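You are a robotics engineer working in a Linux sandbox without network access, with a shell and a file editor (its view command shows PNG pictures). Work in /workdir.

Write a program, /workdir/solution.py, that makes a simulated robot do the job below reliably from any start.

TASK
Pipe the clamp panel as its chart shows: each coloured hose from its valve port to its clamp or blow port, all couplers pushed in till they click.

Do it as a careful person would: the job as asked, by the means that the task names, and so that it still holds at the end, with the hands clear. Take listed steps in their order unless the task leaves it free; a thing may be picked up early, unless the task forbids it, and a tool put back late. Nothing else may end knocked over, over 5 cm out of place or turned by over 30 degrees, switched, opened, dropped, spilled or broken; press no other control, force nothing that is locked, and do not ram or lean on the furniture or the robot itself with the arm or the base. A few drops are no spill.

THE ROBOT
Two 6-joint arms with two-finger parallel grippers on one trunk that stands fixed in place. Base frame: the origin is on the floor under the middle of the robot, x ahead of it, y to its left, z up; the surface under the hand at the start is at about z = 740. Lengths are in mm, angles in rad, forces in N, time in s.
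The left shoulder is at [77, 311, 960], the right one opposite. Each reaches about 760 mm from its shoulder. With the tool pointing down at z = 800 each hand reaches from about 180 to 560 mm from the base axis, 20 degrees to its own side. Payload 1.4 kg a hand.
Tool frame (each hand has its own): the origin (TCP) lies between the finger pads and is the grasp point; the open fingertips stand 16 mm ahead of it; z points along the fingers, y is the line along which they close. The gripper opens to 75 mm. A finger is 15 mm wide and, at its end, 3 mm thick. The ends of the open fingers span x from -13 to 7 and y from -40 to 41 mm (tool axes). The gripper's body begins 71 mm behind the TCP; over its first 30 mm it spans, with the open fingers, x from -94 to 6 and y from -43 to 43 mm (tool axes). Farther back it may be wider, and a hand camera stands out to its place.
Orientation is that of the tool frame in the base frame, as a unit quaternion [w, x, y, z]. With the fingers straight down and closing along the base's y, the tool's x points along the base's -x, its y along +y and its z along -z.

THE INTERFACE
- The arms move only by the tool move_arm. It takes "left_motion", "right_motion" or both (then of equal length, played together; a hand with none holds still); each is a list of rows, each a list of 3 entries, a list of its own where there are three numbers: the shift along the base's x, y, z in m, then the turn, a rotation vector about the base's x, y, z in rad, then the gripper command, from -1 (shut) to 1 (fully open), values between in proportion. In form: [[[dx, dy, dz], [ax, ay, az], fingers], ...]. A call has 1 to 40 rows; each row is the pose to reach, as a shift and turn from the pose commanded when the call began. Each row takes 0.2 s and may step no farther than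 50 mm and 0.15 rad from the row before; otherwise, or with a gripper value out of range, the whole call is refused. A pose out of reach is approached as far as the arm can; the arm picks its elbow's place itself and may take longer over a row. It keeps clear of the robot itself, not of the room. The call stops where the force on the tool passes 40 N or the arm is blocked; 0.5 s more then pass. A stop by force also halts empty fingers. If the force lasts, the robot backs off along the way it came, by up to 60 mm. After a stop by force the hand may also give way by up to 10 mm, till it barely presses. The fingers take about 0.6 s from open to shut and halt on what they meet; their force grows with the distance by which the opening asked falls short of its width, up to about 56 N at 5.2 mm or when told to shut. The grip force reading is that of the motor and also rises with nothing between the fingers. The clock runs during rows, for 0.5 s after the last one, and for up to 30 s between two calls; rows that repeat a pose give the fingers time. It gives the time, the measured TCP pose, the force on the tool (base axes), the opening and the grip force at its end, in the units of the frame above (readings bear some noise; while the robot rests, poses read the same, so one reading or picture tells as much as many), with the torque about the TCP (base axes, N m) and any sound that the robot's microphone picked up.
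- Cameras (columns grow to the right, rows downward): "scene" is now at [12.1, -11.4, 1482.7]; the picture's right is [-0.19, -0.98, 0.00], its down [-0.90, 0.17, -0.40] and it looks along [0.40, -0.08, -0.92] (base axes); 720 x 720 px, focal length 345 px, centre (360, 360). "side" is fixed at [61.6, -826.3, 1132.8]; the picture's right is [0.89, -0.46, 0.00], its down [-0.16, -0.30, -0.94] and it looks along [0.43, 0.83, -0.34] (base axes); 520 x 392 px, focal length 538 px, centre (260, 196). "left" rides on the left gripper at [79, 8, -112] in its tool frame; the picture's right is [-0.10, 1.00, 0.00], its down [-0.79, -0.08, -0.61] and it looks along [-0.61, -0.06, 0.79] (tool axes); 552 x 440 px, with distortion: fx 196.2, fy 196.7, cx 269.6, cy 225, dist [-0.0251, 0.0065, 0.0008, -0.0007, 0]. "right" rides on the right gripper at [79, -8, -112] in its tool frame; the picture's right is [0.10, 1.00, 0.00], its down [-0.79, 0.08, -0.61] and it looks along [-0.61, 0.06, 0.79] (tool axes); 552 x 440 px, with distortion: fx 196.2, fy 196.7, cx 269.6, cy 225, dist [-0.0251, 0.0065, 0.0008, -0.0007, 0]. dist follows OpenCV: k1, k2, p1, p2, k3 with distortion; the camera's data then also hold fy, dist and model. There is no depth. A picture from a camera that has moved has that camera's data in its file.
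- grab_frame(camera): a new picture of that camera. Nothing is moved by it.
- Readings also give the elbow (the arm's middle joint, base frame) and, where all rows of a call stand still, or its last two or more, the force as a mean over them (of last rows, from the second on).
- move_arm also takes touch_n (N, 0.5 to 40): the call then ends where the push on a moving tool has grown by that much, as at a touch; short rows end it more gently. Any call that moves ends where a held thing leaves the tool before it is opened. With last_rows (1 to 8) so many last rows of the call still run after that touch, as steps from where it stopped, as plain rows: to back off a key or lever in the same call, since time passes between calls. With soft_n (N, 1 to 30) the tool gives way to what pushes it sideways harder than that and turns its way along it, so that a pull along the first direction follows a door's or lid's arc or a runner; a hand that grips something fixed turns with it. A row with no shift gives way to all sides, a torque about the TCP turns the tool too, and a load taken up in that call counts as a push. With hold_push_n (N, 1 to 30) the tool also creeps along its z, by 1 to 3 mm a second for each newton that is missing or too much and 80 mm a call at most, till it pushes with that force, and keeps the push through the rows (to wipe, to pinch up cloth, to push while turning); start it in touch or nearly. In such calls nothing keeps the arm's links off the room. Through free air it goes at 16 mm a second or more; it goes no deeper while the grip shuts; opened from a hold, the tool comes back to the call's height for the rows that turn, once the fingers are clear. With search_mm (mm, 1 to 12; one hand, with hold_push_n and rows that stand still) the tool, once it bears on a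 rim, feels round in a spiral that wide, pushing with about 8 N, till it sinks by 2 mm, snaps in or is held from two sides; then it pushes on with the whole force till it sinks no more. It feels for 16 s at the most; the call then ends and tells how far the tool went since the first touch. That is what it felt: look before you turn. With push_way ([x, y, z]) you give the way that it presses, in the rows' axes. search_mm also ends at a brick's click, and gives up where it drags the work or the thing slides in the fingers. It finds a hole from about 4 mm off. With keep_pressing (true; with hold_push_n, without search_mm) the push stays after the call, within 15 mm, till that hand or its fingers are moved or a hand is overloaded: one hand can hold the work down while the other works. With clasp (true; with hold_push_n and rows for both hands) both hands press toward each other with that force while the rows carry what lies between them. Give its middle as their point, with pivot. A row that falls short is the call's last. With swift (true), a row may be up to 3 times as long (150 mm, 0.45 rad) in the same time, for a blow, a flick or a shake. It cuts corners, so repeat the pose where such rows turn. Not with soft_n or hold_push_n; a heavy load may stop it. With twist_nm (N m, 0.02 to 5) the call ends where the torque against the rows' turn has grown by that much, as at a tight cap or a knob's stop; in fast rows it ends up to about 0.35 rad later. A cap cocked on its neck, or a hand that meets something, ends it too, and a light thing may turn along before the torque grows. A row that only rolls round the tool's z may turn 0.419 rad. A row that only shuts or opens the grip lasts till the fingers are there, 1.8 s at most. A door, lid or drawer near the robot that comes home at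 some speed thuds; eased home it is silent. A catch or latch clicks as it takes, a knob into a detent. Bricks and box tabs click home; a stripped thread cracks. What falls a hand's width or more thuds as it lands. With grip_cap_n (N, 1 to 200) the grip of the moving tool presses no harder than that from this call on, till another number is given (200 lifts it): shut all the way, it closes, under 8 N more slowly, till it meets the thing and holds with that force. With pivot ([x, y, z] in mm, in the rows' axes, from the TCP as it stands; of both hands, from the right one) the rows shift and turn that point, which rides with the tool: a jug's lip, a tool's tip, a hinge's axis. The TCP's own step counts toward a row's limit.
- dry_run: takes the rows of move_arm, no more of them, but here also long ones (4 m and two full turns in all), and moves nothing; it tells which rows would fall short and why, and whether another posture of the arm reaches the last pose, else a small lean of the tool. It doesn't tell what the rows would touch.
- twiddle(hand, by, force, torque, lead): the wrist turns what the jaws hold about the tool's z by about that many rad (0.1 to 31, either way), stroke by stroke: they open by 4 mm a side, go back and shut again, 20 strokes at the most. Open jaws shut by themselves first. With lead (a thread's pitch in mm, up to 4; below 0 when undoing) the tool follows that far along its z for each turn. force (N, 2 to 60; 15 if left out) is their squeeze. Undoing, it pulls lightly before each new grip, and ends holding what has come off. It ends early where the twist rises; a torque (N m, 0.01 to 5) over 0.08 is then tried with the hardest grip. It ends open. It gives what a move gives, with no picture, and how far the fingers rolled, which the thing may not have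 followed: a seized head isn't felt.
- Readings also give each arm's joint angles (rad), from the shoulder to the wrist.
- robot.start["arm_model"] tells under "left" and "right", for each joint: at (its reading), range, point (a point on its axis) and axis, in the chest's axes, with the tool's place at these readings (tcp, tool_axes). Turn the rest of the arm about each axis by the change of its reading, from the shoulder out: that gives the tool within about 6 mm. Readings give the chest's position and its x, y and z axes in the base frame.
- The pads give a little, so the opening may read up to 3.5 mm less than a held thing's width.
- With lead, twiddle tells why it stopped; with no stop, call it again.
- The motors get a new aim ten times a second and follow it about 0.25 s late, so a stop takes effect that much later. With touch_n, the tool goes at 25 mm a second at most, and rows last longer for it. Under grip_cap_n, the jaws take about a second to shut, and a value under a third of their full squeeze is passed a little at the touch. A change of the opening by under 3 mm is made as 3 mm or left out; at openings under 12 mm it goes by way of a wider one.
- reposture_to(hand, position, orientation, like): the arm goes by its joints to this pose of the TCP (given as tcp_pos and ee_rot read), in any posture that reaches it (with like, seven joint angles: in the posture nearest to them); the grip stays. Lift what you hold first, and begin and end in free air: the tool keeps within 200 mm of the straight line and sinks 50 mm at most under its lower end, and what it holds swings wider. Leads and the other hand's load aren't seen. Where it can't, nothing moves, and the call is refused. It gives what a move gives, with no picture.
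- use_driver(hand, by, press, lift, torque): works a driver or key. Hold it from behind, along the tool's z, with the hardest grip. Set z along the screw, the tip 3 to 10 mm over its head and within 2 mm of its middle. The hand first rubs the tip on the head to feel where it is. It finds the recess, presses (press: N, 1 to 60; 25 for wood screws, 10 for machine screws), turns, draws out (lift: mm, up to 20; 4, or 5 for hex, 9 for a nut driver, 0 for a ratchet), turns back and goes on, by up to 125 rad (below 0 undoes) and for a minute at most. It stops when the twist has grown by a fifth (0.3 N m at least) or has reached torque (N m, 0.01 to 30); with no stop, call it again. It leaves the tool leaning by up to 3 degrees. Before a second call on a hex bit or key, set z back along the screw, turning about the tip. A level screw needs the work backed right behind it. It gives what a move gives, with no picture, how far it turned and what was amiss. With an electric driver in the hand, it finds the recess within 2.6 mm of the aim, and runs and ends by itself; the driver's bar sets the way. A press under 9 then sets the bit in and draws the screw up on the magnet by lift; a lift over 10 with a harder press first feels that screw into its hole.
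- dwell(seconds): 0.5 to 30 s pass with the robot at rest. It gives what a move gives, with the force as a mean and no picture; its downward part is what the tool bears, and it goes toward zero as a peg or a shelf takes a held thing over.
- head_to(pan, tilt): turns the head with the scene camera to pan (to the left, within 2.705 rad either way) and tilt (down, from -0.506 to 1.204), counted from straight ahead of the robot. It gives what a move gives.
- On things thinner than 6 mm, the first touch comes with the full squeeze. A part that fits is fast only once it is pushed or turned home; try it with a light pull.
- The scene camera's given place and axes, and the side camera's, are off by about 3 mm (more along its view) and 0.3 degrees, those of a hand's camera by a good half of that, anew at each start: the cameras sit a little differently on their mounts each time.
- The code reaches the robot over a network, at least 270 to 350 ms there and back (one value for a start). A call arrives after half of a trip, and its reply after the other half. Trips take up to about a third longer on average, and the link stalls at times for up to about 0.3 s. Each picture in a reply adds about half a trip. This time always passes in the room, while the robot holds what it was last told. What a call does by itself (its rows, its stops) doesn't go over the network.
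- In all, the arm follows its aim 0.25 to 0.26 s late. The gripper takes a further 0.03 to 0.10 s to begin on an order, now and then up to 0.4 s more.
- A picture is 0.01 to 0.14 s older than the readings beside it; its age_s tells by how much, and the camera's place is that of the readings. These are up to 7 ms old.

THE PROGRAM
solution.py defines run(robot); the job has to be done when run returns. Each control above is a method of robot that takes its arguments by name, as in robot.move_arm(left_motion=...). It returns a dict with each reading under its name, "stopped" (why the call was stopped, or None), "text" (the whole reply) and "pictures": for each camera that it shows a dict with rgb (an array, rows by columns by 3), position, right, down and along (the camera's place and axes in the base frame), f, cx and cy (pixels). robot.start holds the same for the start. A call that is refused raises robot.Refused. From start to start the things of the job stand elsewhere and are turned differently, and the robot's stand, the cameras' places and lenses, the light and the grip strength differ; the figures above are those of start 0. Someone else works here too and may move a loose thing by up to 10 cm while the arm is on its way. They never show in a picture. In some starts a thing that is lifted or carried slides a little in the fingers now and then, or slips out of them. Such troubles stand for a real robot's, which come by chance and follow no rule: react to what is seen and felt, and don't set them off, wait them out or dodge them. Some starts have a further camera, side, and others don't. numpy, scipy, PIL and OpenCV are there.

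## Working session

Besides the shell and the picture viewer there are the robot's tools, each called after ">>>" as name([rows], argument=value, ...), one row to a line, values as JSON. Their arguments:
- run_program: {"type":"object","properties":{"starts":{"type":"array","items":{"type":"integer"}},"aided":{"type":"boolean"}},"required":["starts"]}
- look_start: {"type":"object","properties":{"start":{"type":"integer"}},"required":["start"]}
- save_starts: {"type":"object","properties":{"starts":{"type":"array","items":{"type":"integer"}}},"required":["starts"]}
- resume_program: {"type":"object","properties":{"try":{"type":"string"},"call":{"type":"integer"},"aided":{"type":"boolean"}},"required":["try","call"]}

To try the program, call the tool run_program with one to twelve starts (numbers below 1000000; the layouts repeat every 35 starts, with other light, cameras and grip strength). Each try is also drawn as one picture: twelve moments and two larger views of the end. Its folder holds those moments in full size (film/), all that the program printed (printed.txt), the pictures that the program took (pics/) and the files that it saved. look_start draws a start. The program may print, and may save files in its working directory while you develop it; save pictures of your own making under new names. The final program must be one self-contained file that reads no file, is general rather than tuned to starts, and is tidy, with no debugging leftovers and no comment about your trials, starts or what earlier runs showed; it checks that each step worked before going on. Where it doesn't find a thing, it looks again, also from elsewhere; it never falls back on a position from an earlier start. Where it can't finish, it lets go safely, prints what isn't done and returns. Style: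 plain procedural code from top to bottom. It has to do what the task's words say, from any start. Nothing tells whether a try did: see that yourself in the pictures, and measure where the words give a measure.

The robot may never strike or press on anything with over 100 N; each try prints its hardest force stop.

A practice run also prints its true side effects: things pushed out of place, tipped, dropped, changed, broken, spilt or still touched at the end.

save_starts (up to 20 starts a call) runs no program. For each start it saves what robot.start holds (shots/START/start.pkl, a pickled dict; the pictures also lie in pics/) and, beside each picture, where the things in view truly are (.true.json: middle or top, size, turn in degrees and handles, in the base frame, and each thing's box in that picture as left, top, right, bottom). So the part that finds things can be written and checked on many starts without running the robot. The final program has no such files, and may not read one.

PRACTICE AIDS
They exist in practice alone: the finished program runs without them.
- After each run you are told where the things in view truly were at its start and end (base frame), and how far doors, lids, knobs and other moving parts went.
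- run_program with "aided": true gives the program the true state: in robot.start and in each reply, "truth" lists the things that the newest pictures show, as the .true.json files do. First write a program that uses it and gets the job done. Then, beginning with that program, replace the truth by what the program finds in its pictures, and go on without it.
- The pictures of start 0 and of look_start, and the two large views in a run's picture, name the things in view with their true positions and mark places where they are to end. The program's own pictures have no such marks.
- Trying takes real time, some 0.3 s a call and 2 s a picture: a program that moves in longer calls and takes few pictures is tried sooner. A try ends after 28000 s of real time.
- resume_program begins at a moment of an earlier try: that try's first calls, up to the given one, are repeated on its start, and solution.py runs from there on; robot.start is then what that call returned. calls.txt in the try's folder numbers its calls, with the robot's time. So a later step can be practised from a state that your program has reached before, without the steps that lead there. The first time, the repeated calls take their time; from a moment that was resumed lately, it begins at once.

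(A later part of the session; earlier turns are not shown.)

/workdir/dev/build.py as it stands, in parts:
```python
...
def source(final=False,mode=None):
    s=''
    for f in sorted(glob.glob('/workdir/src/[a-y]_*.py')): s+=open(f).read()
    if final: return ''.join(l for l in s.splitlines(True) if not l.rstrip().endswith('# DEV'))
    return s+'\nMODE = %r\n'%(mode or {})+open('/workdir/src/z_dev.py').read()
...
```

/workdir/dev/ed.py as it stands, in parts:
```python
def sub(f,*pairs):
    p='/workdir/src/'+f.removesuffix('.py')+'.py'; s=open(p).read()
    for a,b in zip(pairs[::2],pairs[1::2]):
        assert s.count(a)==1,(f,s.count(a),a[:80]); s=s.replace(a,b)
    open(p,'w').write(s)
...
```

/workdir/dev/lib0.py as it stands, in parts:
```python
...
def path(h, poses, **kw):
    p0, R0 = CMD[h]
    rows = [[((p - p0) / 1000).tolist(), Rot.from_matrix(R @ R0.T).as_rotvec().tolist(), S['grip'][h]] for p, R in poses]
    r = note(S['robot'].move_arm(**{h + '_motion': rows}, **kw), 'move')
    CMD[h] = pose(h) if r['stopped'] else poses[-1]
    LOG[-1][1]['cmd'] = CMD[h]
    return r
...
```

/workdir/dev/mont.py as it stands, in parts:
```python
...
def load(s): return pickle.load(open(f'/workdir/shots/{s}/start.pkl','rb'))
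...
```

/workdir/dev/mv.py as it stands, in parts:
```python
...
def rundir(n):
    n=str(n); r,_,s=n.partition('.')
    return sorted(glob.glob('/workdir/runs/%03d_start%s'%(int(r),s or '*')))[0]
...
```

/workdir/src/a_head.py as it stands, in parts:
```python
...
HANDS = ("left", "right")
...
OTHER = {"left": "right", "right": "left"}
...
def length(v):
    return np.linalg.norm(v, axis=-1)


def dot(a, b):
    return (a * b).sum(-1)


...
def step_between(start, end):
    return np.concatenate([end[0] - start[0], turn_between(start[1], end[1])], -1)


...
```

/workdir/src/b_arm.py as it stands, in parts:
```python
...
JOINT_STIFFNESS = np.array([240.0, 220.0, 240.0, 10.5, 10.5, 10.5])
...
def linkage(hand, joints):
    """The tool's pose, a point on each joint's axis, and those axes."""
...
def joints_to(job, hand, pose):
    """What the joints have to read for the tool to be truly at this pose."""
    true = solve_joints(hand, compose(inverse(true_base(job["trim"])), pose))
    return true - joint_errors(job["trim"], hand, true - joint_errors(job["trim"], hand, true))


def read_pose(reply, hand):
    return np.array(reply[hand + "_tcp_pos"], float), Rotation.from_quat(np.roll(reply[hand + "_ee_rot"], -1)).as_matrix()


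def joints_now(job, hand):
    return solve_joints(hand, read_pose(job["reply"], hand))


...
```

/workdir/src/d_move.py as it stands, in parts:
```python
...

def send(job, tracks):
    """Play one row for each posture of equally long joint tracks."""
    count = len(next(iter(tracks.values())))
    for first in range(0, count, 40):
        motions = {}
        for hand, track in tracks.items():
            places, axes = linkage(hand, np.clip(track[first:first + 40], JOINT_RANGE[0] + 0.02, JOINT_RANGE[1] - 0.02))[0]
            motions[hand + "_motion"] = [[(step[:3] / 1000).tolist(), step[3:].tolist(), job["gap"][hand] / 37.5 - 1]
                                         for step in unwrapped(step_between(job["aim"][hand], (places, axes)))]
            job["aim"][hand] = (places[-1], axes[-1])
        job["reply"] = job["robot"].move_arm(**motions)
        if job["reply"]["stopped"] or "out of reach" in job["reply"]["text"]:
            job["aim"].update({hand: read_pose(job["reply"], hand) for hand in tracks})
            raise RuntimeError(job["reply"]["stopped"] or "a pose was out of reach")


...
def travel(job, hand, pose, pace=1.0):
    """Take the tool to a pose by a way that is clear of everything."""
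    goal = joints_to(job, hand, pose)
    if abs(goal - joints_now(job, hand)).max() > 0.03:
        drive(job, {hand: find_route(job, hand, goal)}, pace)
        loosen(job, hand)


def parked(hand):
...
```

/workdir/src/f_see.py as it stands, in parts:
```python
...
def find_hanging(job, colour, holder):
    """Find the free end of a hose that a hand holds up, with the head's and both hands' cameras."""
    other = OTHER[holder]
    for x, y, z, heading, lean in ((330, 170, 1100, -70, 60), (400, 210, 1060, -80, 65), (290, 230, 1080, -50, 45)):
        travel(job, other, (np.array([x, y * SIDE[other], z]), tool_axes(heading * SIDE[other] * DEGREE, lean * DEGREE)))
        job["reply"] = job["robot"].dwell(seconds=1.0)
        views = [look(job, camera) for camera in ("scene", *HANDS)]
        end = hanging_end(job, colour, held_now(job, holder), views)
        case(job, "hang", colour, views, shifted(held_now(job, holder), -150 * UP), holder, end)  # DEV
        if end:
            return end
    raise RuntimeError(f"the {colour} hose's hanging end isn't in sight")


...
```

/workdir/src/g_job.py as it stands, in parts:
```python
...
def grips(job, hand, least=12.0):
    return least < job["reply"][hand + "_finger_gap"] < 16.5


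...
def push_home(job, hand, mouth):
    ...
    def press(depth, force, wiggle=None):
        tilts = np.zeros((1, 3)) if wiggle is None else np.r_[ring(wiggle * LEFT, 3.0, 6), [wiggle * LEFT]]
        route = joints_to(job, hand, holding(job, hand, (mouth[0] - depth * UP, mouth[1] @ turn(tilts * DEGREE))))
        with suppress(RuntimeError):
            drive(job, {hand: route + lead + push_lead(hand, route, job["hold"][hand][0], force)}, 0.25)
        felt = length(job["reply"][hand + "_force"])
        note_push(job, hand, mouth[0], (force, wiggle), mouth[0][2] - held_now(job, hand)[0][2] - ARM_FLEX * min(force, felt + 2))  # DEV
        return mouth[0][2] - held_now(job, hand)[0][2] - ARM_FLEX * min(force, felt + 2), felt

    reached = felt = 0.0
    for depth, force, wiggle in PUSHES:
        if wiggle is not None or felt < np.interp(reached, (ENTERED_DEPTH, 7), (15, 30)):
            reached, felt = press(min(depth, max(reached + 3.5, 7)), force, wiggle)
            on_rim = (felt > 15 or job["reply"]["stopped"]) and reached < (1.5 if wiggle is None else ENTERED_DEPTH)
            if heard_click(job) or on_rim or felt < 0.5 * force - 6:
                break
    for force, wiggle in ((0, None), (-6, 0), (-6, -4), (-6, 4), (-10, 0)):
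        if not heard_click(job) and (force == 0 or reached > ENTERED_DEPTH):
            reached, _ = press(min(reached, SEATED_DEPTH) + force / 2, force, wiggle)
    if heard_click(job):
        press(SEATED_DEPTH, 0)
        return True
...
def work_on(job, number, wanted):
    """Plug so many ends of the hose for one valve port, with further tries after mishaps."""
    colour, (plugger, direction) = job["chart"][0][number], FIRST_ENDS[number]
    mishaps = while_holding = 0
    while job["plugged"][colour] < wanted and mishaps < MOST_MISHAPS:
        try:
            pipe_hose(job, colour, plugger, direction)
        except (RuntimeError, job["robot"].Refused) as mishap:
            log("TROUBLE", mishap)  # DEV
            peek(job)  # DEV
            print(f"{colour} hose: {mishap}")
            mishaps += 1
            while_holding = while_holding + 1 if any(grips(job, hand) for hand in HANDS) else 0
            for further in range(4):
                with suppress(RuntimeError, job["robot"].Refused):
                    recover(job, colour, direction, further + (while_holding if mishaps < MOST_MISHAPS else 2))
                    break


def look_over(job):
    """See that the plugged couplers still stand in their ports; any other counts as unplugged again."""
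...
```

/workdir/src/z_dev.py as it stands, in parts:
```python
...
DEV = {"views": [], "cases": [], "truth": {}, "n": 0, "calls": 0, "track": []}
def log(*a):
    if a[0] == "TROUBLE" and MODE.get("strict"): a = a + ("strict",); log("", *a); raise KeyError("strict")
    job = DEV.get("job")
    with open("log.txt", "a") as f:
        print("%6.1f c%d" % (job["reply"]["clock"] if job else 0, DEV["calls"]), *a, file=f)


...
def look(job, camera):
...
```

```bash
cd /workdir && cat src/z_dev.py dev/build.py dev/ed.py dev/sm.py; ls dev; cat $(which lt lr lh) 2>/dev/null | head -40
```

```text
# ================================================================ development only
import pickle, time, traceback
np.set_printoptions(precision=1, suppress=True, linewidth=200)
DEV = {"views": [], "cases": [], "truth": {}, "n": 0, "calls": 0, "track": []}


def log(*a):
    if a[0] == "TROUBLE" and MODE.get("strict"): a = a + ("strict",); log("", *a); raise KeyError("strict")
    job = DEV.get("job")
    with open("log.txt", "a") as f:
        print("%6.1f c%d" % (job["reply"]["clock"] if job else 0, DEV["calls"]), *a, file=f)


class Spy:
    def __init__(self, robot):
        self.robot = robot; self.start = robot.start; self.Refused = robot.Refused

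    def __getattr__(self, name):
        def call(**kw):
            r = getattr(self.robot, name)(**kw)
            DEV["calls"] += 1
            if r.get("truth") is not None:
                DEV["now"] = r["truth"]
            if r.get("heard") or r.get("stopped"):
                log("   !", r.get("heard"), r.get("stopped"))
            if name == "move_arm":
                extra = [l for l in r["text"].split("\n") if not l.startswith(("left_", "right_", "chest", "head", "clock", "heard", "stopped", "stops so far")) and "joints allow" not in l]
                if extra: log("   text", extra)
            return r
        return call


def true_panel(job):
    p = job["panel"][0]
    return np.array([round(p[0] / 50) * 50, round((p[1] + 10) / 50) * 50 - 10, 740.0]), np.eye(3)


def true_ends(job, colour, things=None):
    things = things or DEV.get("now") or []
    hose = [t for t in things if t["name"] == colour + " air hose"]
    out = []
    for t in things:
        if t["name"] == colour + " coupler" and hose:
            c = np.array(t["centre"]); corners = np.array(hose[0]["corners"])
            a = unit(corners[length(corners - c).argmin()] - c)
            tilt = np.radians(t["tilt"])
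            a = np.r_[unit(a[:2] + 1e-6) * np.sin(tilt), abs(np.cos(tilt)) * (1 if a[2] >= 0 else -1)]
            y = unit(np.cross(UP + 1e-3 * AHEAD, a))
            out.append(compose(job["panel"], compose(inverse(true_panel(job)), (c - 20 * a, np.c_[np.cross(y, a), y, a]))))
    return out


_look = look
def look(job, camera):
    DEV["job"] = job
    view = _look(job, camera)
    DEV["n"] += 1
    view.update(n=DEV["n"], camera=camera, truth=DEV.get("now"), call=DEV["calls"])
    DEV["views"].append({k: v for k, v in view.items() if k not in ("rgb", "hidden")})
    if camera in HANDS:
        d = view.get("dbg"); s = step_between(view["expected"], view["pose"])
        log("   look", DEV["n"], camera, view["sure"], d and "%d/%d" % (d[2].sum(), d[3]), s[:3], np.degrees(s[3:]).round(1))
    return view


def peek(job):
    if MODE.get("peek"):
        log("peek", look(job, "side")["n"] if "side" in job["robot"].start["pictures"] else 0, look(job, "scene")["n"], *truly(job))


def truly(job):
    c = DEV.get("colour")
    return [(to_local(job["panel"], e[0]).round(), (e[1][:, 2] * 10).round()) for e in true_ends(job, c)] if c else []


def note_push(job, hand, port, force, reached):
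    me = held_now(job, hand)
    t = min([t for t in DEV.get("now") or [] if "coupler" in t["name"]], key=lambda t: length(t["centre"] - me[0]), default=None)
    tr = t and (to_base(job["panel"], to_local(true_panel(job), t["centre"])) - port - 20 * UP, t["tilt"])
    log("   push", force, "reached %.1f" % reached, (me[0] - port)[:2], "true", tr, "F", job["reply"][hand + "_force"])


def inhand(job, tag=""):
    for h in HANDS:
        if job["hold"][h] is not None and DEV.get("colour"):
            me = held_now(job, h)
            t = min([t for t in DEV.get("now") or [] if t["name"] == DEV["colour"] + " coupler"], key=lambda t: length(t["centre"] - me[0]), default=None)
            if t:
                c = to_base(job["panel"], to_local(true_panel(job), t["centre"]))
                log("   inhand", tag, h, to_local(job["panel"], me[0]).round(), "tilt me %.0f true %s turn %s" % (np.degrees(np.arccos(me[1][2, 2])), t["tilt"], t.get("turn")), "centre", to_local(me, c) - 20 * UP, "gap", job["reply"][h + "_finger_gap"], "F", job["reply"][h + "_force"])


_send = send
def send(job, tracks, **o):
    n = MODE.get("inhand")
    if not n or all(job["hold"][h] is None for h in tracks):
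        return _send(job, tracks, **o)
    count = len(next(iter(tracks.values())))
    for k in range(0, count, n):
        _send(job, {h: t[k:k + n] for h, t in tracks.items()}, **o)
        inhand(job)


_drive = drive
def drive(job, routes, pace=1.0):
    before = {h: joints_now(job, h) for h in routes}
    _drive(job, routes, pace)
    for h in routes:
        DEV["track"].append((h, before[h], solve_joints(h, job["aim"][h]), joints_now(job, h)))


def traced(f):
    def g(job, *a, **k):
        log(f.__name__, *[x for x in a if isinstance(x, str)])
        if MODE.get("stop") == f.__name__: raise KeyError("stop")
        DEV.setdefault("states", {}).setdefault(DEV["calls"], pickle.dumps({k: v for k, v in job.items() if k not in ("robot", "reply")}))
        t = time.process_time(); r = f(job, *a, **k)
        return r
    return g


def nearest_true(job, colour, guess, views):
    ends = [e for v in views for e in true_ends(job, colour, v["truth"])]
    if not ends: return None
    e = min(ends[::-1], key=lambda e: length(e[0] - guess[0]))
    w = np.cross(guess[1][:, 2], e[1][:, 2])
    return e[0], turn(unit(w) * np.arctan2(length(w), guess[1][:, 2] @ e[1][:, 2])) @ guess[1]


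def case(job, kind, colour, views, guess, hand=None, got=None, scores=0, told=""):
    true = nearest_true(job, colour, got or guess, views)
    DEV["cases"].append(dict(kind=kind, colour=colour, views=[v["n"] for v in views], guess=guess, true=true, hand=hand, got=got, scores=scores,
                             tool=hand and tool_now(job, hand), ends={c: list(e) for c, e in job["ends"].items()}, plugged=dict(job["plugged"])))
    if got:
        at = UP * (0 if kind == "held" else 28)
        d = lambda a, b: "%s%s" % (to_local(a, to_base(b, at)) - at, np.degrees(b[1][:, 2] @ a[1])[:2].round().astype(int))
        log("   case", kind, [v["n"] for v in views], (np.array(scores) * 100).astype(int), *[int(t) for t in told], "moved", d(guess, got), "ERR", true and d(got, true))


_pipe_hose = pipe_hose
def pipe_hose(job, colour, *a):
    DEV.setdefault("states", {})[DEV["calls"]] = pickle.dumps({k: v for k, v in job.items() if k not in ("robot", "reply")})
    DEV["colour"] = colour
    log("STEP", colour, job["plugged"][colour], *truly(job))
    inhand(job, "at step")
    if MODE.get("until") == (colour, job["plugged"][colour]):
        peek(job); raise KeyError("until")
    _pipe_hose(job, colour, *a)

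def fault(job, kind):
    key = (DEV.get("colour"), job["plugged"].get(DEV.get("colour")), kind)
    if key in MODE.get("fault", []):
        MODE["fault"].remove(key); log("FAULT", *key); return True

_feel_in = feel_in
def feel_in(job, hand, port, heading):
    if fault(job, "noplug"): DEV["noplug"] = 4
    if DEV.get("noplug"):
        DEV["noplug"] -= 1; return False
    if fault(job, "tilt"):
        job["hold"][hand] = compose(job["hold"][hand], (np.zeros(3), turn(RANDOM.uniform(-1, 1, 3) * (0.06, 0.17, 0))))
    if fault(job, "shift"):
        job["hold"][hand] = compose(job["hold"][hand], (RANDOM.uniform(-1, 1, 3) * (7, 2, 2), np.eye(3)))
    return _feel_in(job, hand, port, heading)

_find_hanging = find_hanging
def find_hanging(job, colour, hand):
    if fault(job, "drop"):
        set_gap(job, hand, 30); set_gap(job, hand, 0); check_grip(job, hand)
    return _find_hanging(job, colour, hand)

_plug = plug
def plug(job, hand, *a):
    if fault(job, "drop2"):
        set_gap(job, hand, 30); set_gap(job, hand, 0); job["reply"][hand + "_finger_gap"] = 5; check_grip(job, hand)
    return _plug(job, hand, *a)

for _n in "take pick_up hold_up hand_over let_go bring_first_end bring_second_end swing_out plug push_home lay_down".split():
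    globals()[_n] = traced(globals()[_n])

_run = run
def run(robot):
    try:
        _run(Spy(robot))
    except Exception:
        log(traceback.format_exc()); print(traceback.format_exc()[-200:])
    job = DEV.pop("job")
    DEV["state"] = {k: v for k, v in job.items() if k not in ("robot", "reply")}
    pickle.dump(DEV, open("dev.pkl", "wb"))
    print("plugged", job["plugged"], "clock", job["reply"]["clock"])
#!/usr/bin/env python3
"""build.py [final | key=value ...]"""
import sys,glob
def source(final=False,mode=None):
    s=''
    for f in sorted(glob.glob('/workdir/src/[a-y]_*.py')): s+=open(f).read()
    if final: return ''.join(l for l in s.splitlines(True) if not l.rstrip().endswith('# DEV'))
    return s+'\nMODE = %r\n'%(mode or {})+open('/workdir/src/z_dev.py').read()
if __name__=='__main__':
    a=sys.argv[1:]
    s=source(True) if a==['final'] else source(False,{k:eval(v) for k,v in (x.split('=') for x in a)})
    compile(s,'solution.py','exec'); open('/workdir/solution.py','w').write(s); print(len(s.splitlines()),'lines')
def sub(f,*pairs):
    p='/workdir/src/'+f.removesuffix('.py')+'.py'; s=open(p).read()
    for a,b in zip(pairs[::2],pairs[1::2]):
        assert s.count(a)==1,(f,s.count(a),a[:80]); s=s.replace(a,b)
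    open(p,'w').write(s)
def func(f,name,new):
    import re
    p='/workdir/src/'+f.removesuffix('.py')+'.py'; s=open(p).read()
    m=re.search(r'^def %s\(.*?(?=^\S|\Z)'%name,s[s.index('def %s('%name):].replace('\n','\n',1),re.S|re.M)
    i=s.index('def %s('%name); j=re.search(r'\n(?=[^\s])',s[i:]); j=i+j.end() if j else len(s)
    open(p,'w').write(s[:i]+(new.strip('\n')+'\n\n\n' if new.strip() else '')+s[j:])
#!/usr/bin/env python3
"""sm.py RUN : one line per plug with tries and notable things"""
import sys,glob,re
for d in sorted(glob.glob('/workdir/runs/%03d_*'%int(sys.argv[1]))):
    out=[];cur=None
    for l in open(d+'/log.txt'):
        w=l.split()
        if len(w)<3: continue
        if w[2]=='STEP': cur=dict(n=w[3][:3]+w[4],ho=0,held=0,push=0,sw=0,t=[],f=0,hang=0,uns=0,err=None); out.append(cur)
        if not cur: continue
        if w[2]=='hand_over': cur['ho']+=1
        if w[2]=='push_home': cur['push']+=1
        if w[2]=='push': cur['f']=max(cur['f'],int(w[3][1:-1])); cur['w']=cur.get('w',0)+(w[4]!='None)')
        if w[2]=='grip' and w[3]=='hose': cur['sw']+=1
        if w[2]=='case' and w[3]=='held':
            cur['held']+=1
            if cur['push']==0 and 'ERR [' in l:
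                e=[float(x) for x in re.findall(r'-?\d+\.?\d*',l.split('ERR')[1])]; cur['err']=((e[0]**2+e[1]**2)**.5,(e[3]**2+e[4]**2)**.5)
        if w[2]=='TROUBLE': cur['t'].append(w[1]+' '+' '.join(w[3:])[:60])
    print(d.split('_')[-1],' '.join(c['n']+(':h%d'%c['ho'] if c['ho'] else '')+(':s%d'%c['sw'] if c['sw'] else '')+(':m%d'%c['held'] if c['held']>3 else '')+(':P%d'%c['push'] if c['push']>1 else '')+(':w%d'%c['w'] if c.get('w') else '')+(':F%d'%c['f'] if c['f']>25 else '')+(':e%.0f/%.0f'%c['err'] if c['err'] and (c['err'][0]>2.5 or c['err'][1]>5) else '')+(str(c['t']) if c['t'] else '') for c in out))
ba.pkl
ba.py
ba2.pkl
build.py
c1.py
c2.py
camlib.py
ds.py
e1.py
e2.py
e3.py
e4.py
e5.py
e6.py
e7.py
e8.py
e9.py
ed.py
exp.py
f1.py
f2.py
f3.py
f4.py
f5.py
f6.py
f7.py
h8.pkl
idk.py
lg
lh
lib0.py
lq
lr
ls_
lt
mont.py
mont2.py
mv.py
pan1.py
pan2.py
panels.pkl
pk.py
pv.py
rect.py
reg.pkl
res.py
rl.py
sm.py
t_arch.py
t_arm.py
t_arm2.py
t_el.py
t_f11.py
t_g.py
t_h.py
t_h2.py
t_h3.py
t_h4.py
t_h5.py
t_h6.py
t_h7.py
t_h8.py
t_h9.py
t_hd.py
t_ho.py
t_ho2.py
t_ho3.py
t_lay.py
t_lo.py
t_ov.py
t_pk.py
t_reg.py
t_seat.py
t_shape.py
t_sl.py
t_sw.py
t_v.py
t_v2.py
t_x.py
t_x2.py
tr.py
x1.py
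x_roll.py
x_set.py
x_sw.py
x_wob.pywhich: no lt in (/usr/local/sbin:/usr/local/bin:/usr/sbin:/usr/bin:/sbin:/bin)
which: no lr in (/usr/local/sbin:/usr/local/bin:/usr/sbin:/usr/bin:/sbin:/bin)
which: no lh in (/usr/local/sbin:/usr/local/bin:/usr/sbin:/usr/bin:/sbin:/bin)
```

```bash
cd /workdir && cat dev/lt dev/lr dev/lh dev/res.py; python3 dev/sm.py 65; grep -n "!" runs/065_start20/log.txt | head -40
```

```text
#!/bin/bash
# lt RUN [before]: context before each distinct trouble
/workdir/dev/lq $1 5000 | grep -v "! None\|station\|az0\|seated" | sed 's/the readings are.*//; s/; the commanded.*//; s/stopped in row/row/' | awk -v B=${2:-6} '{a[NR]=$0} /TROUBLE/{m=$0; sub(/^c[0-9]* /,"",m); if(m!=last){s=NR-B; if(s<=p)s=p+1; for(i=s;i<=NR;i++)print a[i]; print "--"; p=NR} last=m}' | cut -c1-140
#!/bin/bash
# lr RUN from to
/workdir/dev/lg $1 9000 | grep -v "look \|station\|az0\|let_go\|push_home" | sed 's/, dtype=float32//g; s/\.\([],]\)/\1/g; s/  */ /g; s/[(),]//g; s/\[ /[/g; s/^ *[0-9.]* //; s/the readings are.*//; s/; the commanded.*//; s/stopped in row/row/' | awk -v A=$2 -v B=$3 '{n=substr($1,2)+0; if(n>=A&&n<=B) print}' | cut -c1-${4:-140}
#!/bin/bash
# lh RUN from to : with stations
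/workdir/dev/lg $1 9000 | grep -v "look \|push_home" | sed 's/, dtype=float32//g; s/\.\([],]\)/\1/g; s/  */ /g; s/[(),]//g; s/\[ /[/g; s/^ *[0-9.]* //; s/the readings are.*//; s/; the commanded.*//; s/stopped in row/row/; s/: the force on the tool passed its limit//; s/\. / /g' | awk -v A=$2 -v B=$3 '{n=substr($1,2)+0; if(n>=A&&n<=B) print}' | cut -c1-${4:-140}
#!/usr/bin/env python3
"""res.py RUN CALL [k=v..] : build a solution that resumes with the state that RUN had at that STEP"""
import sys,pickle
from build import source
from mv import rundir
st=pickle.load(open(rundir(sys.argv[1])+'/dev.pkl','rb'))['states'][int(sys.argv[2])]
s=source(False,{k:eval(v) for k,v in (x.split('=') for x in sys.argv[3:])})
s+='''
def get_ready(job): pass
def new_job(robot):
    job=pickle.loads(%r); job.update(robot=robot,reply=robot.start); DEV["job"]=job
    job["reply"]=robot.dwell(seconds=0.5); DEV["calls"]+=%s
    return job
'''%(st,sys.argv[2])
open('/workdir/solution.py','w').write(s)
start20 blu0:h1:w2 yel0:m8["c153 the yellow coupler doesn't go in with this grip"] yel0:h2:e3/1 yel1:m19:P16:w55:F31["c570 the yellow coupler doesn't go in with this grip"] yel1:s1:m4:w2:e1/6 blu1:m17["c758 the blue coupler doesn't go in with this grip"] blu1:m4 gre0:h1:w1 gre1:s1:m10["c948 the green coupler doesn't go in with this grip"] gre1:s1:P3:w3:e5/9 bla0:h1['c1050 the black hose is taut between the hands'] bla0:h1['c1070 the black hose is taut between the hands'] bla0:h1["c1103 the black coupler isn't where it was seen"] bla0:h1['c1141 the black hose is taut between the hands'] bla0["c1153 the left hand can't get at the black coupler"] bla0["c1163 the left hand can't get at the black coupler"] bla0["c1172 the left hand can't get at the black coupler"] bla0["c1183 the left hand can't get at the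 black coupler"]
start21 blu0:h1:w1:e3/2 yel0:m8["c150 the yellow coupler doesn't go in with this grip"] yel0:h2 yel1:w1 blu1:m8["c325 the blue coupler doesn't go in with this grip"] blu1["c338 the blue coupler isn't where it was seen"] blu1['c359 the left hand has missed the blue coupler'] blu1 gre0:h1:w1 gre1:s1:m10["c539 the green coupler doesn't go in with this grip"] gre1:s1 bla0:h1:P2:w1 red0:h1 bla1:s1:w1 red1:s1
start23 blu0["c54 the blue hose's hanging end isn't in sight"] blu0["c72 the blue hose's hanging end isn't in sight"] blu0:h1:w5:F28['c166 a pose was out of reach'] yel0:m16:e23/36["c285 the yellow coupler doesn't go in with this grip"] yel0:h1['c322 the yellow hose is taut between the hands'] yel0:h2['c364 the yellow hose is taut between the hands'] yel0:h1['c407 the right hand has missed the yellow coupler'] yel0:h1['c445 the yellow hose is taut between the hands'] yel0["c458 the left hand can't get at the yellow coupler"] yel0:h1['c492 the yellow hose is taut between the hands'] yel0:h1['c512 the yellow hose is taut between the hands']
69: 190.2 c85    ! snap None
194: 544.7 c231    ! snap None
230: 629.9 c268    ! None stopped in row 5 (left hand): the force on the tool passed its limit at 41 N (the readings are from after the stop); the commanded pose is now the measured one
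232: 631.7 c269    ! None stopped in row 11 (left hand): the force on the tool passed its limit at 45 N (the readings are from after the stop); the commanded pose is now the measured one
244: 678.5 c284    ! None stopped in row 5 (left hand): the force on the tool passed its limit at 44 N (the readings are from after the stop); the commanded pose is now the measured one
263: 745.4 c310    ! None stopped in row 5 (left hand): the force on the tool passed its limit at 44 N (the readings are from after the stop); the commanded pose is now the measured one
269: 759.4 c315    ! None stopped in row 3 (left hand): the force on the tool passed its limit at 43 N (the readings are from after the stop); the commanded pose is now the measured one
272: 765.7 c317    ! None stopped in row 5 (left hand): the force on the tool passed its limit at 45 N (the readings are from after the stop); the commanded pose is now the measured one
296: 829.7 c353    ! None stopped in row 6 (left hand): the force on the tool passed its limit at 54 N (the readings are from after the stop); the commanded pose is now the measured one
302: 841.5 c359    ! None stopped in row 5 (left hand): the force on the tool passed its limit at 47 N (the readings are from after the stop); the commanded pose is now the measured one
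305: 846.0 c361    ! None stopped in row 4 (left hand): the force on the tool passed its limit at 53 N (the readings are from after the stop); the commanded pose is now the measured one
311: 862.0 c370    ! None stopped in row 5 (left hand): the force on the tool passed its limit at 46 N (the readings are from after the stop); the commanded pose is now the measured one
314: 866.6 c372    ! None stopped in row 3 (left hand): the force on the tool passed its limit at 44 N (the readings are from after the stop); the commanded pose is now the measured one
320: 882.4 c381    ! None stopped in row 6 (left hand): the force on the tool passed its limit at 45 N (the readings are from after the stop); the commanded pose is now the measured one
501:1463.3 c636    ! None stopped in row 7 (left hand): the force on the tool passed its limit at 41 N (the readings are from after the stop); the commanded pose is now the measured one
504:1468.5 c638    ! snap None
620:1781.0 c808    ! snap None
676:1936.8 c872    ! snap None
776:2219.6 c1000    ! None stopped in row 7 (right hand): the force on the tool passed its limit at 42 N (the readings are from after the stop); the commanded pose is now the measured one
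783:2237.7 c1010    ! None stopped in row 5 (right hand): the force on the tool passed its limit at 44 N (the readings are from after the stop); the commanded pose is now the measured one
787:2245.4 c1013    ! snap None
862:2466.1 c1104    ! thud, thud None
892:2555.8 c1142    ! thud, thud None
```

```bash
cd /workdir && dev/lr 65.20 255 290 170; cat > dev/t_aim.py <<'E'
import sys,pickle,numpy as np
sys.path.insert(0,'/workdir/dev')
from build import source
from mv import rundir
exec(source(True))
np.set_printoptions(precision=1,suppress=True,linewidth=200)
D=pickle.load(open(rundir(sys.argv[1])+'/dev.pkl','rb'))
for i,(h,b,a,n) in enumerate(D['track']):
    if int(sys.argv[2])<=i<int(sys.argv[3]):
        s=step_between(linkage(h,a)[0],linkage(h,n)[0]); print(i,h,linkage(h,n)[0][0],s[:3],np.degrees(s[3:]))
E
python3 dev/t_aim.py 65.20 160 205
```

```text
c256 plug left yellow
c259 case held [78 79] [24 18] 1 1 moved [-2.5 0.3 2.8][13 0] ERR [0.6 0.4 -0.9][1 -1]
c263 case held [80 81] [24 21] 1 1 moved [0.2 1.2 -0.5][-1 0] ERR [0.8 -0.8 -0.2][0 0]
c263 FAULT yellow 1 tilt
c265 push 1 None reached 3.2 [0.1 0.7] true [1 -3 -4] 11 F [-2.0 2.1 2.5]
c266 push 8 None reached 5.1 [-0.9 2. ] true [1 -3 -5] 11 F [-4.0 6.6 19.5]
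c267 push 14 None reached 8.6 [-3.6 4.8] true [1 -3 -7] 11 F [-1.9 4.4 22.6]
c268 ! None row 5 left hand: the force on the tool passed its limit at 41 N 
c268 push 18 None reached 2.9 [-1.4 0.4] true [1 -2 -7] 10 F [-2.0 11.7 19.1]
c269 ! None row 11 left hand: the force on the tool passed its limit at 45 N 
c269 push 18 0 reached 3.2 [-1.6 0.5] true [1 -2 -7] 10 F [-2.4 13.4 21.0]
c270 push 0 None reached 7.5 [-0.7 1.1] true [1 -2 -7] 10 F [-2.9 3.8 5.7]
c271 push -6 0 reached 7.7 [-0.4 0.6] true [1 -2 -7] 8 F [-2.5 4.8 -0.2]
c272 push -6 -4 reached 7.6 [-0.3 0. ] true [1 -1 -7] 5 F [-0.2 7.7 0.4]
c273 push -6 4 reached 7.6 [-0.8 2.3] true [1 -2 -7] 9 F [-3.3 9.0 6.3]
c274 push -10 0 reached -11.4 [8.4 -20.6] true [8 -23 14] 2 F [-1.8 1.6 1.0]
c280 push 1 None reached 0.3 [0.4 -1.2] true [1.8 -5.  0. ] 5 F [-3.1 3.7 9.4]
c281 push 8 None reached 2.4 [-1.4 -0.1] true [1.8 -5.  0. ] 5 F [-1.6 11.3 24.2]
c282 push 18 0 reached 5.8 [-5.7 2.2] true [2.8 -7.  0. ] 8 F [-2.0 7.7 29.4]
c283 push 18 0 reached 6.6 [-5.1 -0.5] true [1.8 -9.  0. ] 12 F [-2.5 3.1 27.4]
c284 ! None row 5 left hand: the force on the tool passed its limit at 44 N 
c284 push 25 None reached 2.1 [-2.8 -10.1] true [-2.2 -12.  -2. ] 11 F [-2.4 1.0 3.7]
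c285 push 0 None reached 1.3 [2. 2.3] true [1.8 -0.  -1. ] 14 F [-0.2 -0.7 -0.9]
160 left [360.2 149.3 875.3] [ 0.2  1.1 -0.3] [0.4 0.1 0.2]
161 left [323.2 182.6 809.6] [-1.  -0.  -0.9] [-0.1  0.2 -0.3]
162 left [323.2 169.7 801.4] [-1.6 -0.2  0.3] [-0.3  0.1 -0.2]
163 left [324.8 153.6 783.4] [-1.8  0.3 -0.9] [ 0.   0.3 -0.2]
164 left [325.5 139.3 772.1] [-2.3  0.2 -0.9] [-0.   0.2 -0.3]
165 left [325.2 139.4 844.9] [-2.8  0.4 -1.3] [ 0.3  0.5 -0.2]
166 left [275.6  -4.3 857.5] [-2.1  0.9 -1.7] [ 0.6  0.2 -0. ]
167 left [277.   -3.9 836.1] [-3.1  2.2 -1.7] [0.6 0.6 0. ]
168 right [ 280.4 -111.3  855.8] [-0.   1.2 -1.2] [-0.2  0.4  0.3]
169 left [279.   -1.2 828.1] [-1.7  1.2 -0.7] [ 0.5  0.1 -0.4]
170 left [277.2  -1.3 826.7] [-2.3  0.7 -0.8] [ 0.4  0.4 -0.1]
171 left [278.6  -5.5 826. ] [-2.5  1.2 -0.4] [-0.2  0.3 -0.1]
172 left [278.9  -5.3 818.4] [-0.9 -0.7  1.5] [-0.5  0.3 -0.3]
173 left [277.9  -4.1 814.4] [  7.6 -17.2  17.4] [-5.4 -2.1 -1.4]
174 left [275.5  -1.7 809.1] [ 14.1 -30.9  25.8] [-9.2 -3.7 -2.2]
175 left [277.9  -5.1 814.4] [-3.2  1.9 -4.7] [ 0.6  0.3 -0. ]
176 left [278.2  -5.5 816. ] [-10.   15.5 -16.9] [4.8 2.6 1. ]
177 left [278.1  -3.5 815.6] [-10.   14.9 -17.8] [4.6 2.8 1. ]
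178 left [278.1  -6.3 816.4] [-10.   16.9 -15.3] [4.8 2.7 1.2]
179 left [285.7 -23.6 835.9] [-6.7  6.1 -9.7] [2.1 1.2 0.1]
180 left [278.4  -6.9 828.8] [ -7.3   5.5 -10.3] [ 2.1  1.4 -0.1]
181 left [278.2  -6.7 826.7] [-7.9  7.6 -9.6] [ 2.2  1.7 -0.2]
182 left [278.1  -8.4 824.8] [ -7.8   7.3 -10.2] [ 2.1  1.8 -0.2]
183 left [278.2  -8.7 825.3] [ -8.    6.9 -10.6] [ 2.4  1.6 -0.1]
184 left [279.1  -8.2 826. ] [ -7.4   7.2 -10.3] [ 2.6  1.4 -0.1]
185 left [279.3  -9.7 821.3] [-5.8  3.9 -5.4] [ 1.5  1.2 -0.2]
186 left [278.   -8.5 817.1] [  1.9 -11.9  11.4] [-3.8 -0.4 -1.2]
187 left [274.3  -6.4 810.6] [ 13.  -36.2  25.8] [-10.9  -2.8  -2.5]
188 left [274.6  -8.8 809.8] [ 13.3 -38.6  27.3] [-11.5  -3.5  -3. ]
189 left [280.8  -6.6 820.7] [-5.5  9.3 -9.5] [2.9 1.6 0.9]
190 left [278.3  -5.8 827.8] [ -4.   10.5 -10.1] [3.  1.2 0.9]
191 left [275.7  -1.2 824.7] [-4.9 10.2 -9.9] [3.4 1.1 1. ]
192 left [278.1   0.3 823.3] [ -3.5  10.  -10. ] [3.4 1.4 0.9]
193 left [274.4   1.5 823. ] [-3.6 10.5 -9.9] [3.4 1.4 0.9]
194 left [273.6   1.1 823.3] [-4.  10.3 -9.3] [3.3 1.2 1. ]
195 left [275.7  -2.8 819.9] [-5.4  7.8 -5.9] [2.5 1.6 0.6]
196 left [274.4  -1.5 814.9] [ 2.1 -7.6  9.8] [-2.2  0.2 -0.3]
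197 left [271.5  -1.6 807.8] [ 13.7 -33.6  24.4] [-10.   -2.6  -1.8]
198 left [274.   -8.1 806.6] [ 16.2 -40.2  27.1] [-11.3  -3.9  -2.7]
199 left [272.4  -6.6 801.2] [ 25.8 -58.   33.7] [-15.8  -6.2  -3.5]
200 left [274.4  -3.7 805.5] [ 18.  -38.8  30.6] [-11.8  -5.4  -3.3]
201 left [275.2  -8.  802.6] [ 15.7 -36.   20.5] [-9.8 -3.7 -2.2]
202 left [274.7  -5.5 801.5] [ 21.6 -45.7  28.3] [-12.4  -4.8  -3.1]
203 left [272.8  -3.3 797.5] [ 31.3 -63.2  35.4] [-17.   -7.3  -3.7]
204 left [277.7  -4.1 807.9] [-4.6  8.8 -9.6] [3.2 1.1 0.7]
```

```bash
cd /workdir && dev/lh 65.20 1014 1165 150 | head -90; ls runs/065_start20 runs/065_start20/film
```

```text
c1014 push 0 None reached 14.3 [-0.2 3.7] true [-0.2 3  -14 ] 1 F [3.6 0.9 -1.2]
c1016 let_go right
c1019 STEP black 0 [174 264 8] [-10 1 0] [-145 283 8] [10 -0 0]
c1019 pick_up black
c1020 found black [-125 280 14] [102] [158 266 8] [94]
c1022 found black [155 268 5] [90 96] [-125 287 3] [81 80] [-207 328 12] [0 84]
c1024 found red [-91 -263 1] [117 0]
c1024 take left black
c1026 case free [248] [36] moved [-0.7 -1.2 -1.5][2 3] ERR [0.5 -1.7 -0.7][-2 2]
c1028 case free [248 249] [36 26] moved [0.7 -1.2 0.2][1 1] ERR [-0.8 -0.5 -1 ][-1 1]
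c1032 grip 14.4 56.2 [-2.3 0.1 37.1] [19.5 0 27.8] [-0 0 -1]
c1033 hold_up left black
c1039 hanging black [129 26 -91] [82 89 68] [62 -1 19] [0 107 0]
c1039 case hang [250 251 252] 0 moved [118.4 25.1 40.6][-13 -4] ERR [-0.5 0.6 4.5][1 2]
c1039 hand_over left black
c1039 take right black
c1041 case free [253] [36] moved [-1.6 0 2 ][1 -1] ERR [1 0.7 2.5][0 3]
c1043 case free [253 254] [31 37] moved [1 1.1 1.3][1 -1] ERR [0 -0.4 1.2][-1 4]
c1047 grip 14.4 55.6 [0.3 -1.6 32.8] [23.4 0 21.6] [0.1 1 -0.1]
c1047 az0 72.99137466802549
c1048 station [58] [-6 10 -8] [-8 -4 -7]
c1048 let_go right
c1050 TROUBLE the black hose is taut between the hands
c1053 STEP black 0 [100 27 201] [-2 1 10] [5 114 322] [-0 -1 10]
c1053 inhand at step left [6 113 318] tilt me 4 true 3 turn None centre [-2.3 -1.6 4.1] gap 14.4 F [1.5 -2.0 2.0]
c1053 hold_up left black
c1059 hanging black [124 28 -95] [64 94 58] [56 -4 19] [0 101 0]
c1059 case hang [255 256 257] 0 moved [114.9 25.7 36.2][-11 -8] ERR [-0.1 2.3 4.1][-1 -4]
c1059 hand_over left black
c1059 take right black
c1061 case free [258] [36] moved [-1.5 1.9 0.8][2 -3] ERR [1 0.9 3.3][-3 -2]
c1063 case free [258 259] [32 32] moved [1.5 1.2 2.2][-2 -2] ERR [-0.4 -0.3 1.1][-1 1]
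c1067 grip 14.8 56.1 [-0.4 -2 32.4] [23.4 0 21.6] [-0.1 1 -0.1]
c1067 az0 61.199218925142844
c1068 station [58] [-6 9 -10] [-8 -4 -7]
c1068 let_go right
c1070 TROUBLE the black hose is taut between the hands
c1073 lay_down left black
c1077 let_go left
c1081 STEP black 0 [275 333 9] [-10 -3 -0] [-24 311 8] [8 -6 0]
c1081 pick_up black
c1083 found black [-8 294 14] [78] [-194 -421 14] [70] [-74 -148 26] [39]
c1085 found black [-5 302 1] [64 49] [-180 388 15] [0 80] [-189 -423 13] [61 0]
c1086 found red [-93 -260 7] [117 0] [188 -273 10] [98 0]
c1086 take left black
c1088 case free [262] [29] moved [0.9 -2.9 -2 ][1 2] ERR [-1.1 -0 -1.3][-1 0]
c1090 case free [262 263] [28 15] moved [0.9 -0.6 0.3][0 0] ERR [-1.1 0.6 -1.5][0 0]
c1094 grip 15.2 56.3 [-1.3 -0.1 31.7] [21.1 0 25.5] [-0 -0 -1]
c1095 hold_up left black
c1101 hanging black [27 121 -101] [0 130 39] [68 -3 20] [0 107 0]
c1101 case hang [264 265 266] 0 moved [19.5 118.7 30.1][-2 -13] ERR [2 0.1 1.3][-1 -2]
c1101 hand_over left black
c1101 take right black
c1103 case free [267] [5] moved [0 -0 -0][0 0] ERR [1.8 0.1 2.3][-1 -2]
c1103 TROUBLE the black coupler isn't where it was seen
c1103 let_go left
c1104 ! thud thud None
c1109 STEP black 0 [116 230 1] [-4 -7 6] [-20 33 12] [3 1 10]
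c1109 pick_up black
c1111 found black [108 221 10] [91] [-12 35 10] [61] [-186 -423 12] [54]
c1113 found black [107 221 16] [90 72] [-180 383 16] [0 79] [-195 324 16] [0 68]
c1115 found red [-93 -261 7] [116 0] [190 -276 8] [97 0]
c1115 take left black
c1117 case free [270] [39] moved [1 -0.9 -0.1][-2 3] ERR [1.2 2.4 -0.5][-8 -8]
c1119 case free [270 271] [37 30] moved [0.3 1.1 0.9][-6 -6] ERR [0.6 1.2 -1.7][-2 -2]
c1123 grip 14.8 55.9 [0.1 0.8 34.2] [22.1 0 24.1] [0.2 -0.7 -0.7]
c1124 hold_up left black
c1130 hanging black [95 -81 -72] [62 107 48] [54 -0 16] [0 105 0]
c1130 case hang [272 273 274] 0 moved [90 -82.8 59.1][15 -10] ERR [-1.9 -0.5 0.1][-4 -2]
c1130 hand_over left black
c1130 take right black
c1132 case free [275] [41] moved [-1.5 -0.4 -2.1][-2 1] ERR [-0.8 0.5 1 ][-1 -3]
c1134 case free [275 276] [41 33] moved [2 4.4 -1.3][-1 -3] ERR [-1.8 -4.2 1.6][0 0]
c1138 grip 14.4 55.9 [0.7 -1.6 31.9] [23.4 0 21.6] [0.8 0.6 0.1]
c1138 az0 71.05000461900083
c1139 station [58] [-6 10 -8] [-8 -5 -5]
c1139 let_go right
c1141 TROUBLE the black hose is taut between the hands
c1141 let_go left
c1142 ! thud thud None
c1147 STEP black 0 [2 132 27] [3 -2 9] [148 -36 0] [-1 3 9]
c1147 pick_up black
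c1149 found black [23 133 8] [75] [157 -33 11] [43] [107 -142 20] [42]
c1151 found black [-207 321 11] [0 86] [16 132 18] [74 0] [-65 149 5] [32 37]
c1153 found red [-94 -260 8] [115 0]
c1153 take left black
c1153 TROUBLE the left hand can't get at the black coupler
c1156 STEP black 0 [2 132 27] [3 -2 9] [148 -36 0] [-1 3 9]
c1156 pick_up black
c1158 found black [21 133 7] [74] [146 -33 7] [64] [76 86 55] [41]
runs/065_start20:
calls.txt
dev.pkl
film
film.png
log.txt
pics
printed.txt
solution.py

runs/065_start20/film:
00_0s.png
01_103s.png
02_385s.png
03_636s.png
04_1205s.png
05_1497s.png
06_1800s.png
07_1993s.png
08_2266s.png
09_2459s.png
10_2609s.png
11_2648s.png
```

```bash
cd /workdir/dev && cat > e10.py <<'E'
from ed import *
sub('d_move','''            job["aim"].update({hand: read_pose(job["reply"], hand) for hand in tracks})
''','''            job["aim"].update({hand: felt_aim(job, hand) for hand in tracks})
''',
'''def send(job, tracks):''','''def felt_aim(job, hand):
    """The pose that an arm's motors aim at, reckoned from the load that bends its joints."""
    joints = joints_now(job, hand)
    (place, _), points, axes = linkage(hand, joints)
    torques = np.cross((place - points) / 1000, job["reply"][hand + "_force"]) + job["reply"][hand + "_wrist_torque"]
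    return linkage(hand, joints - dot(axes, torques) / JOINT_STIFFNESS)[0]


def send(job, tracks):''',
'''    goal = joints_to(job, hand, pose)
    if abs(goal - joints_now(job, hand)).max() > 0.03:
''','''    goal = joints_to(job, hand, pose)
    if length(job["aim"][hand][0] - job["reply"][hand + "_tcp_pos"]) > 6:
        log("   resync", hand, step_between(job["aim"][hand], read_pose(job["reply"], hand))[:3])  # DEV
        job["aim"][hand] = read_pose(job["reply"], hand)
    if abs(goal - joints_now(job, hand)).max() > 0.03:
''',
'''"""Take the tool to a pose by a way that is clear of everything."""''','''"""Take the tool from free air to a pose, by a way that is clear of everything."""''')
sub('f_see','''    other = OTHER[holder]
''','''    other, views = OTHER[holder], []
''','''        views = [look(job, camera) for camera in ("scene", *HANDS)]
''','''        views[:2] = [look(job, camera) for camera in ("scene", holder, other)]
''')
sub('g_job','''            while_holding = while_holding + 1 if any(grips(job, hand) for hand in HANDS) else 0
''','''            while_holding += 1
''','''else 2))
                    break
''','''else 2))
                    break
            if not any(job["hold"].values()):
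                while_holding = 0
''',
'''    reached = felt = 0.0
''','''    reached = felt = excess = 0.0
''',
'''            reached, felt = press(min(depth, max(reached + 3.5, 7)), force, wiggle)
''','''            force = int(min(force, max((35 if wiggle is None else 27) - excess, 8)))
            reached, felt = press(min(depth, max(reached + 3.5, 7)), force, wiggle)
            excess = (42 if job["reply"]["stopped"] else felt) - force
''')
sub('z_dev','''joints_now(job, h)))
''','''joints_now(job, h)))
        DEV.setdefault("felt", []).append((h, job["aim"][h], felt_aim(job, h), read_pose(job["reply"], h), job["reply"][h + "_force"], job["reply"][h + "_wrist_torque"]))
''')
E
PYTHONPATH=. python3 e10.py && python3 build.py peek=0 'fault=[("blue",0,"tilt"),("yellow",0,"drop"),("yellow",1,"tilt"),("blue",1,"drop2"),("green",0,"drop2"),("green",1,"shift"),("black",0,"drop"),("red",0,"tilt"),("black",1,"drop2"),("red",1,"tilt")]'
```

```text
1945 lines
```

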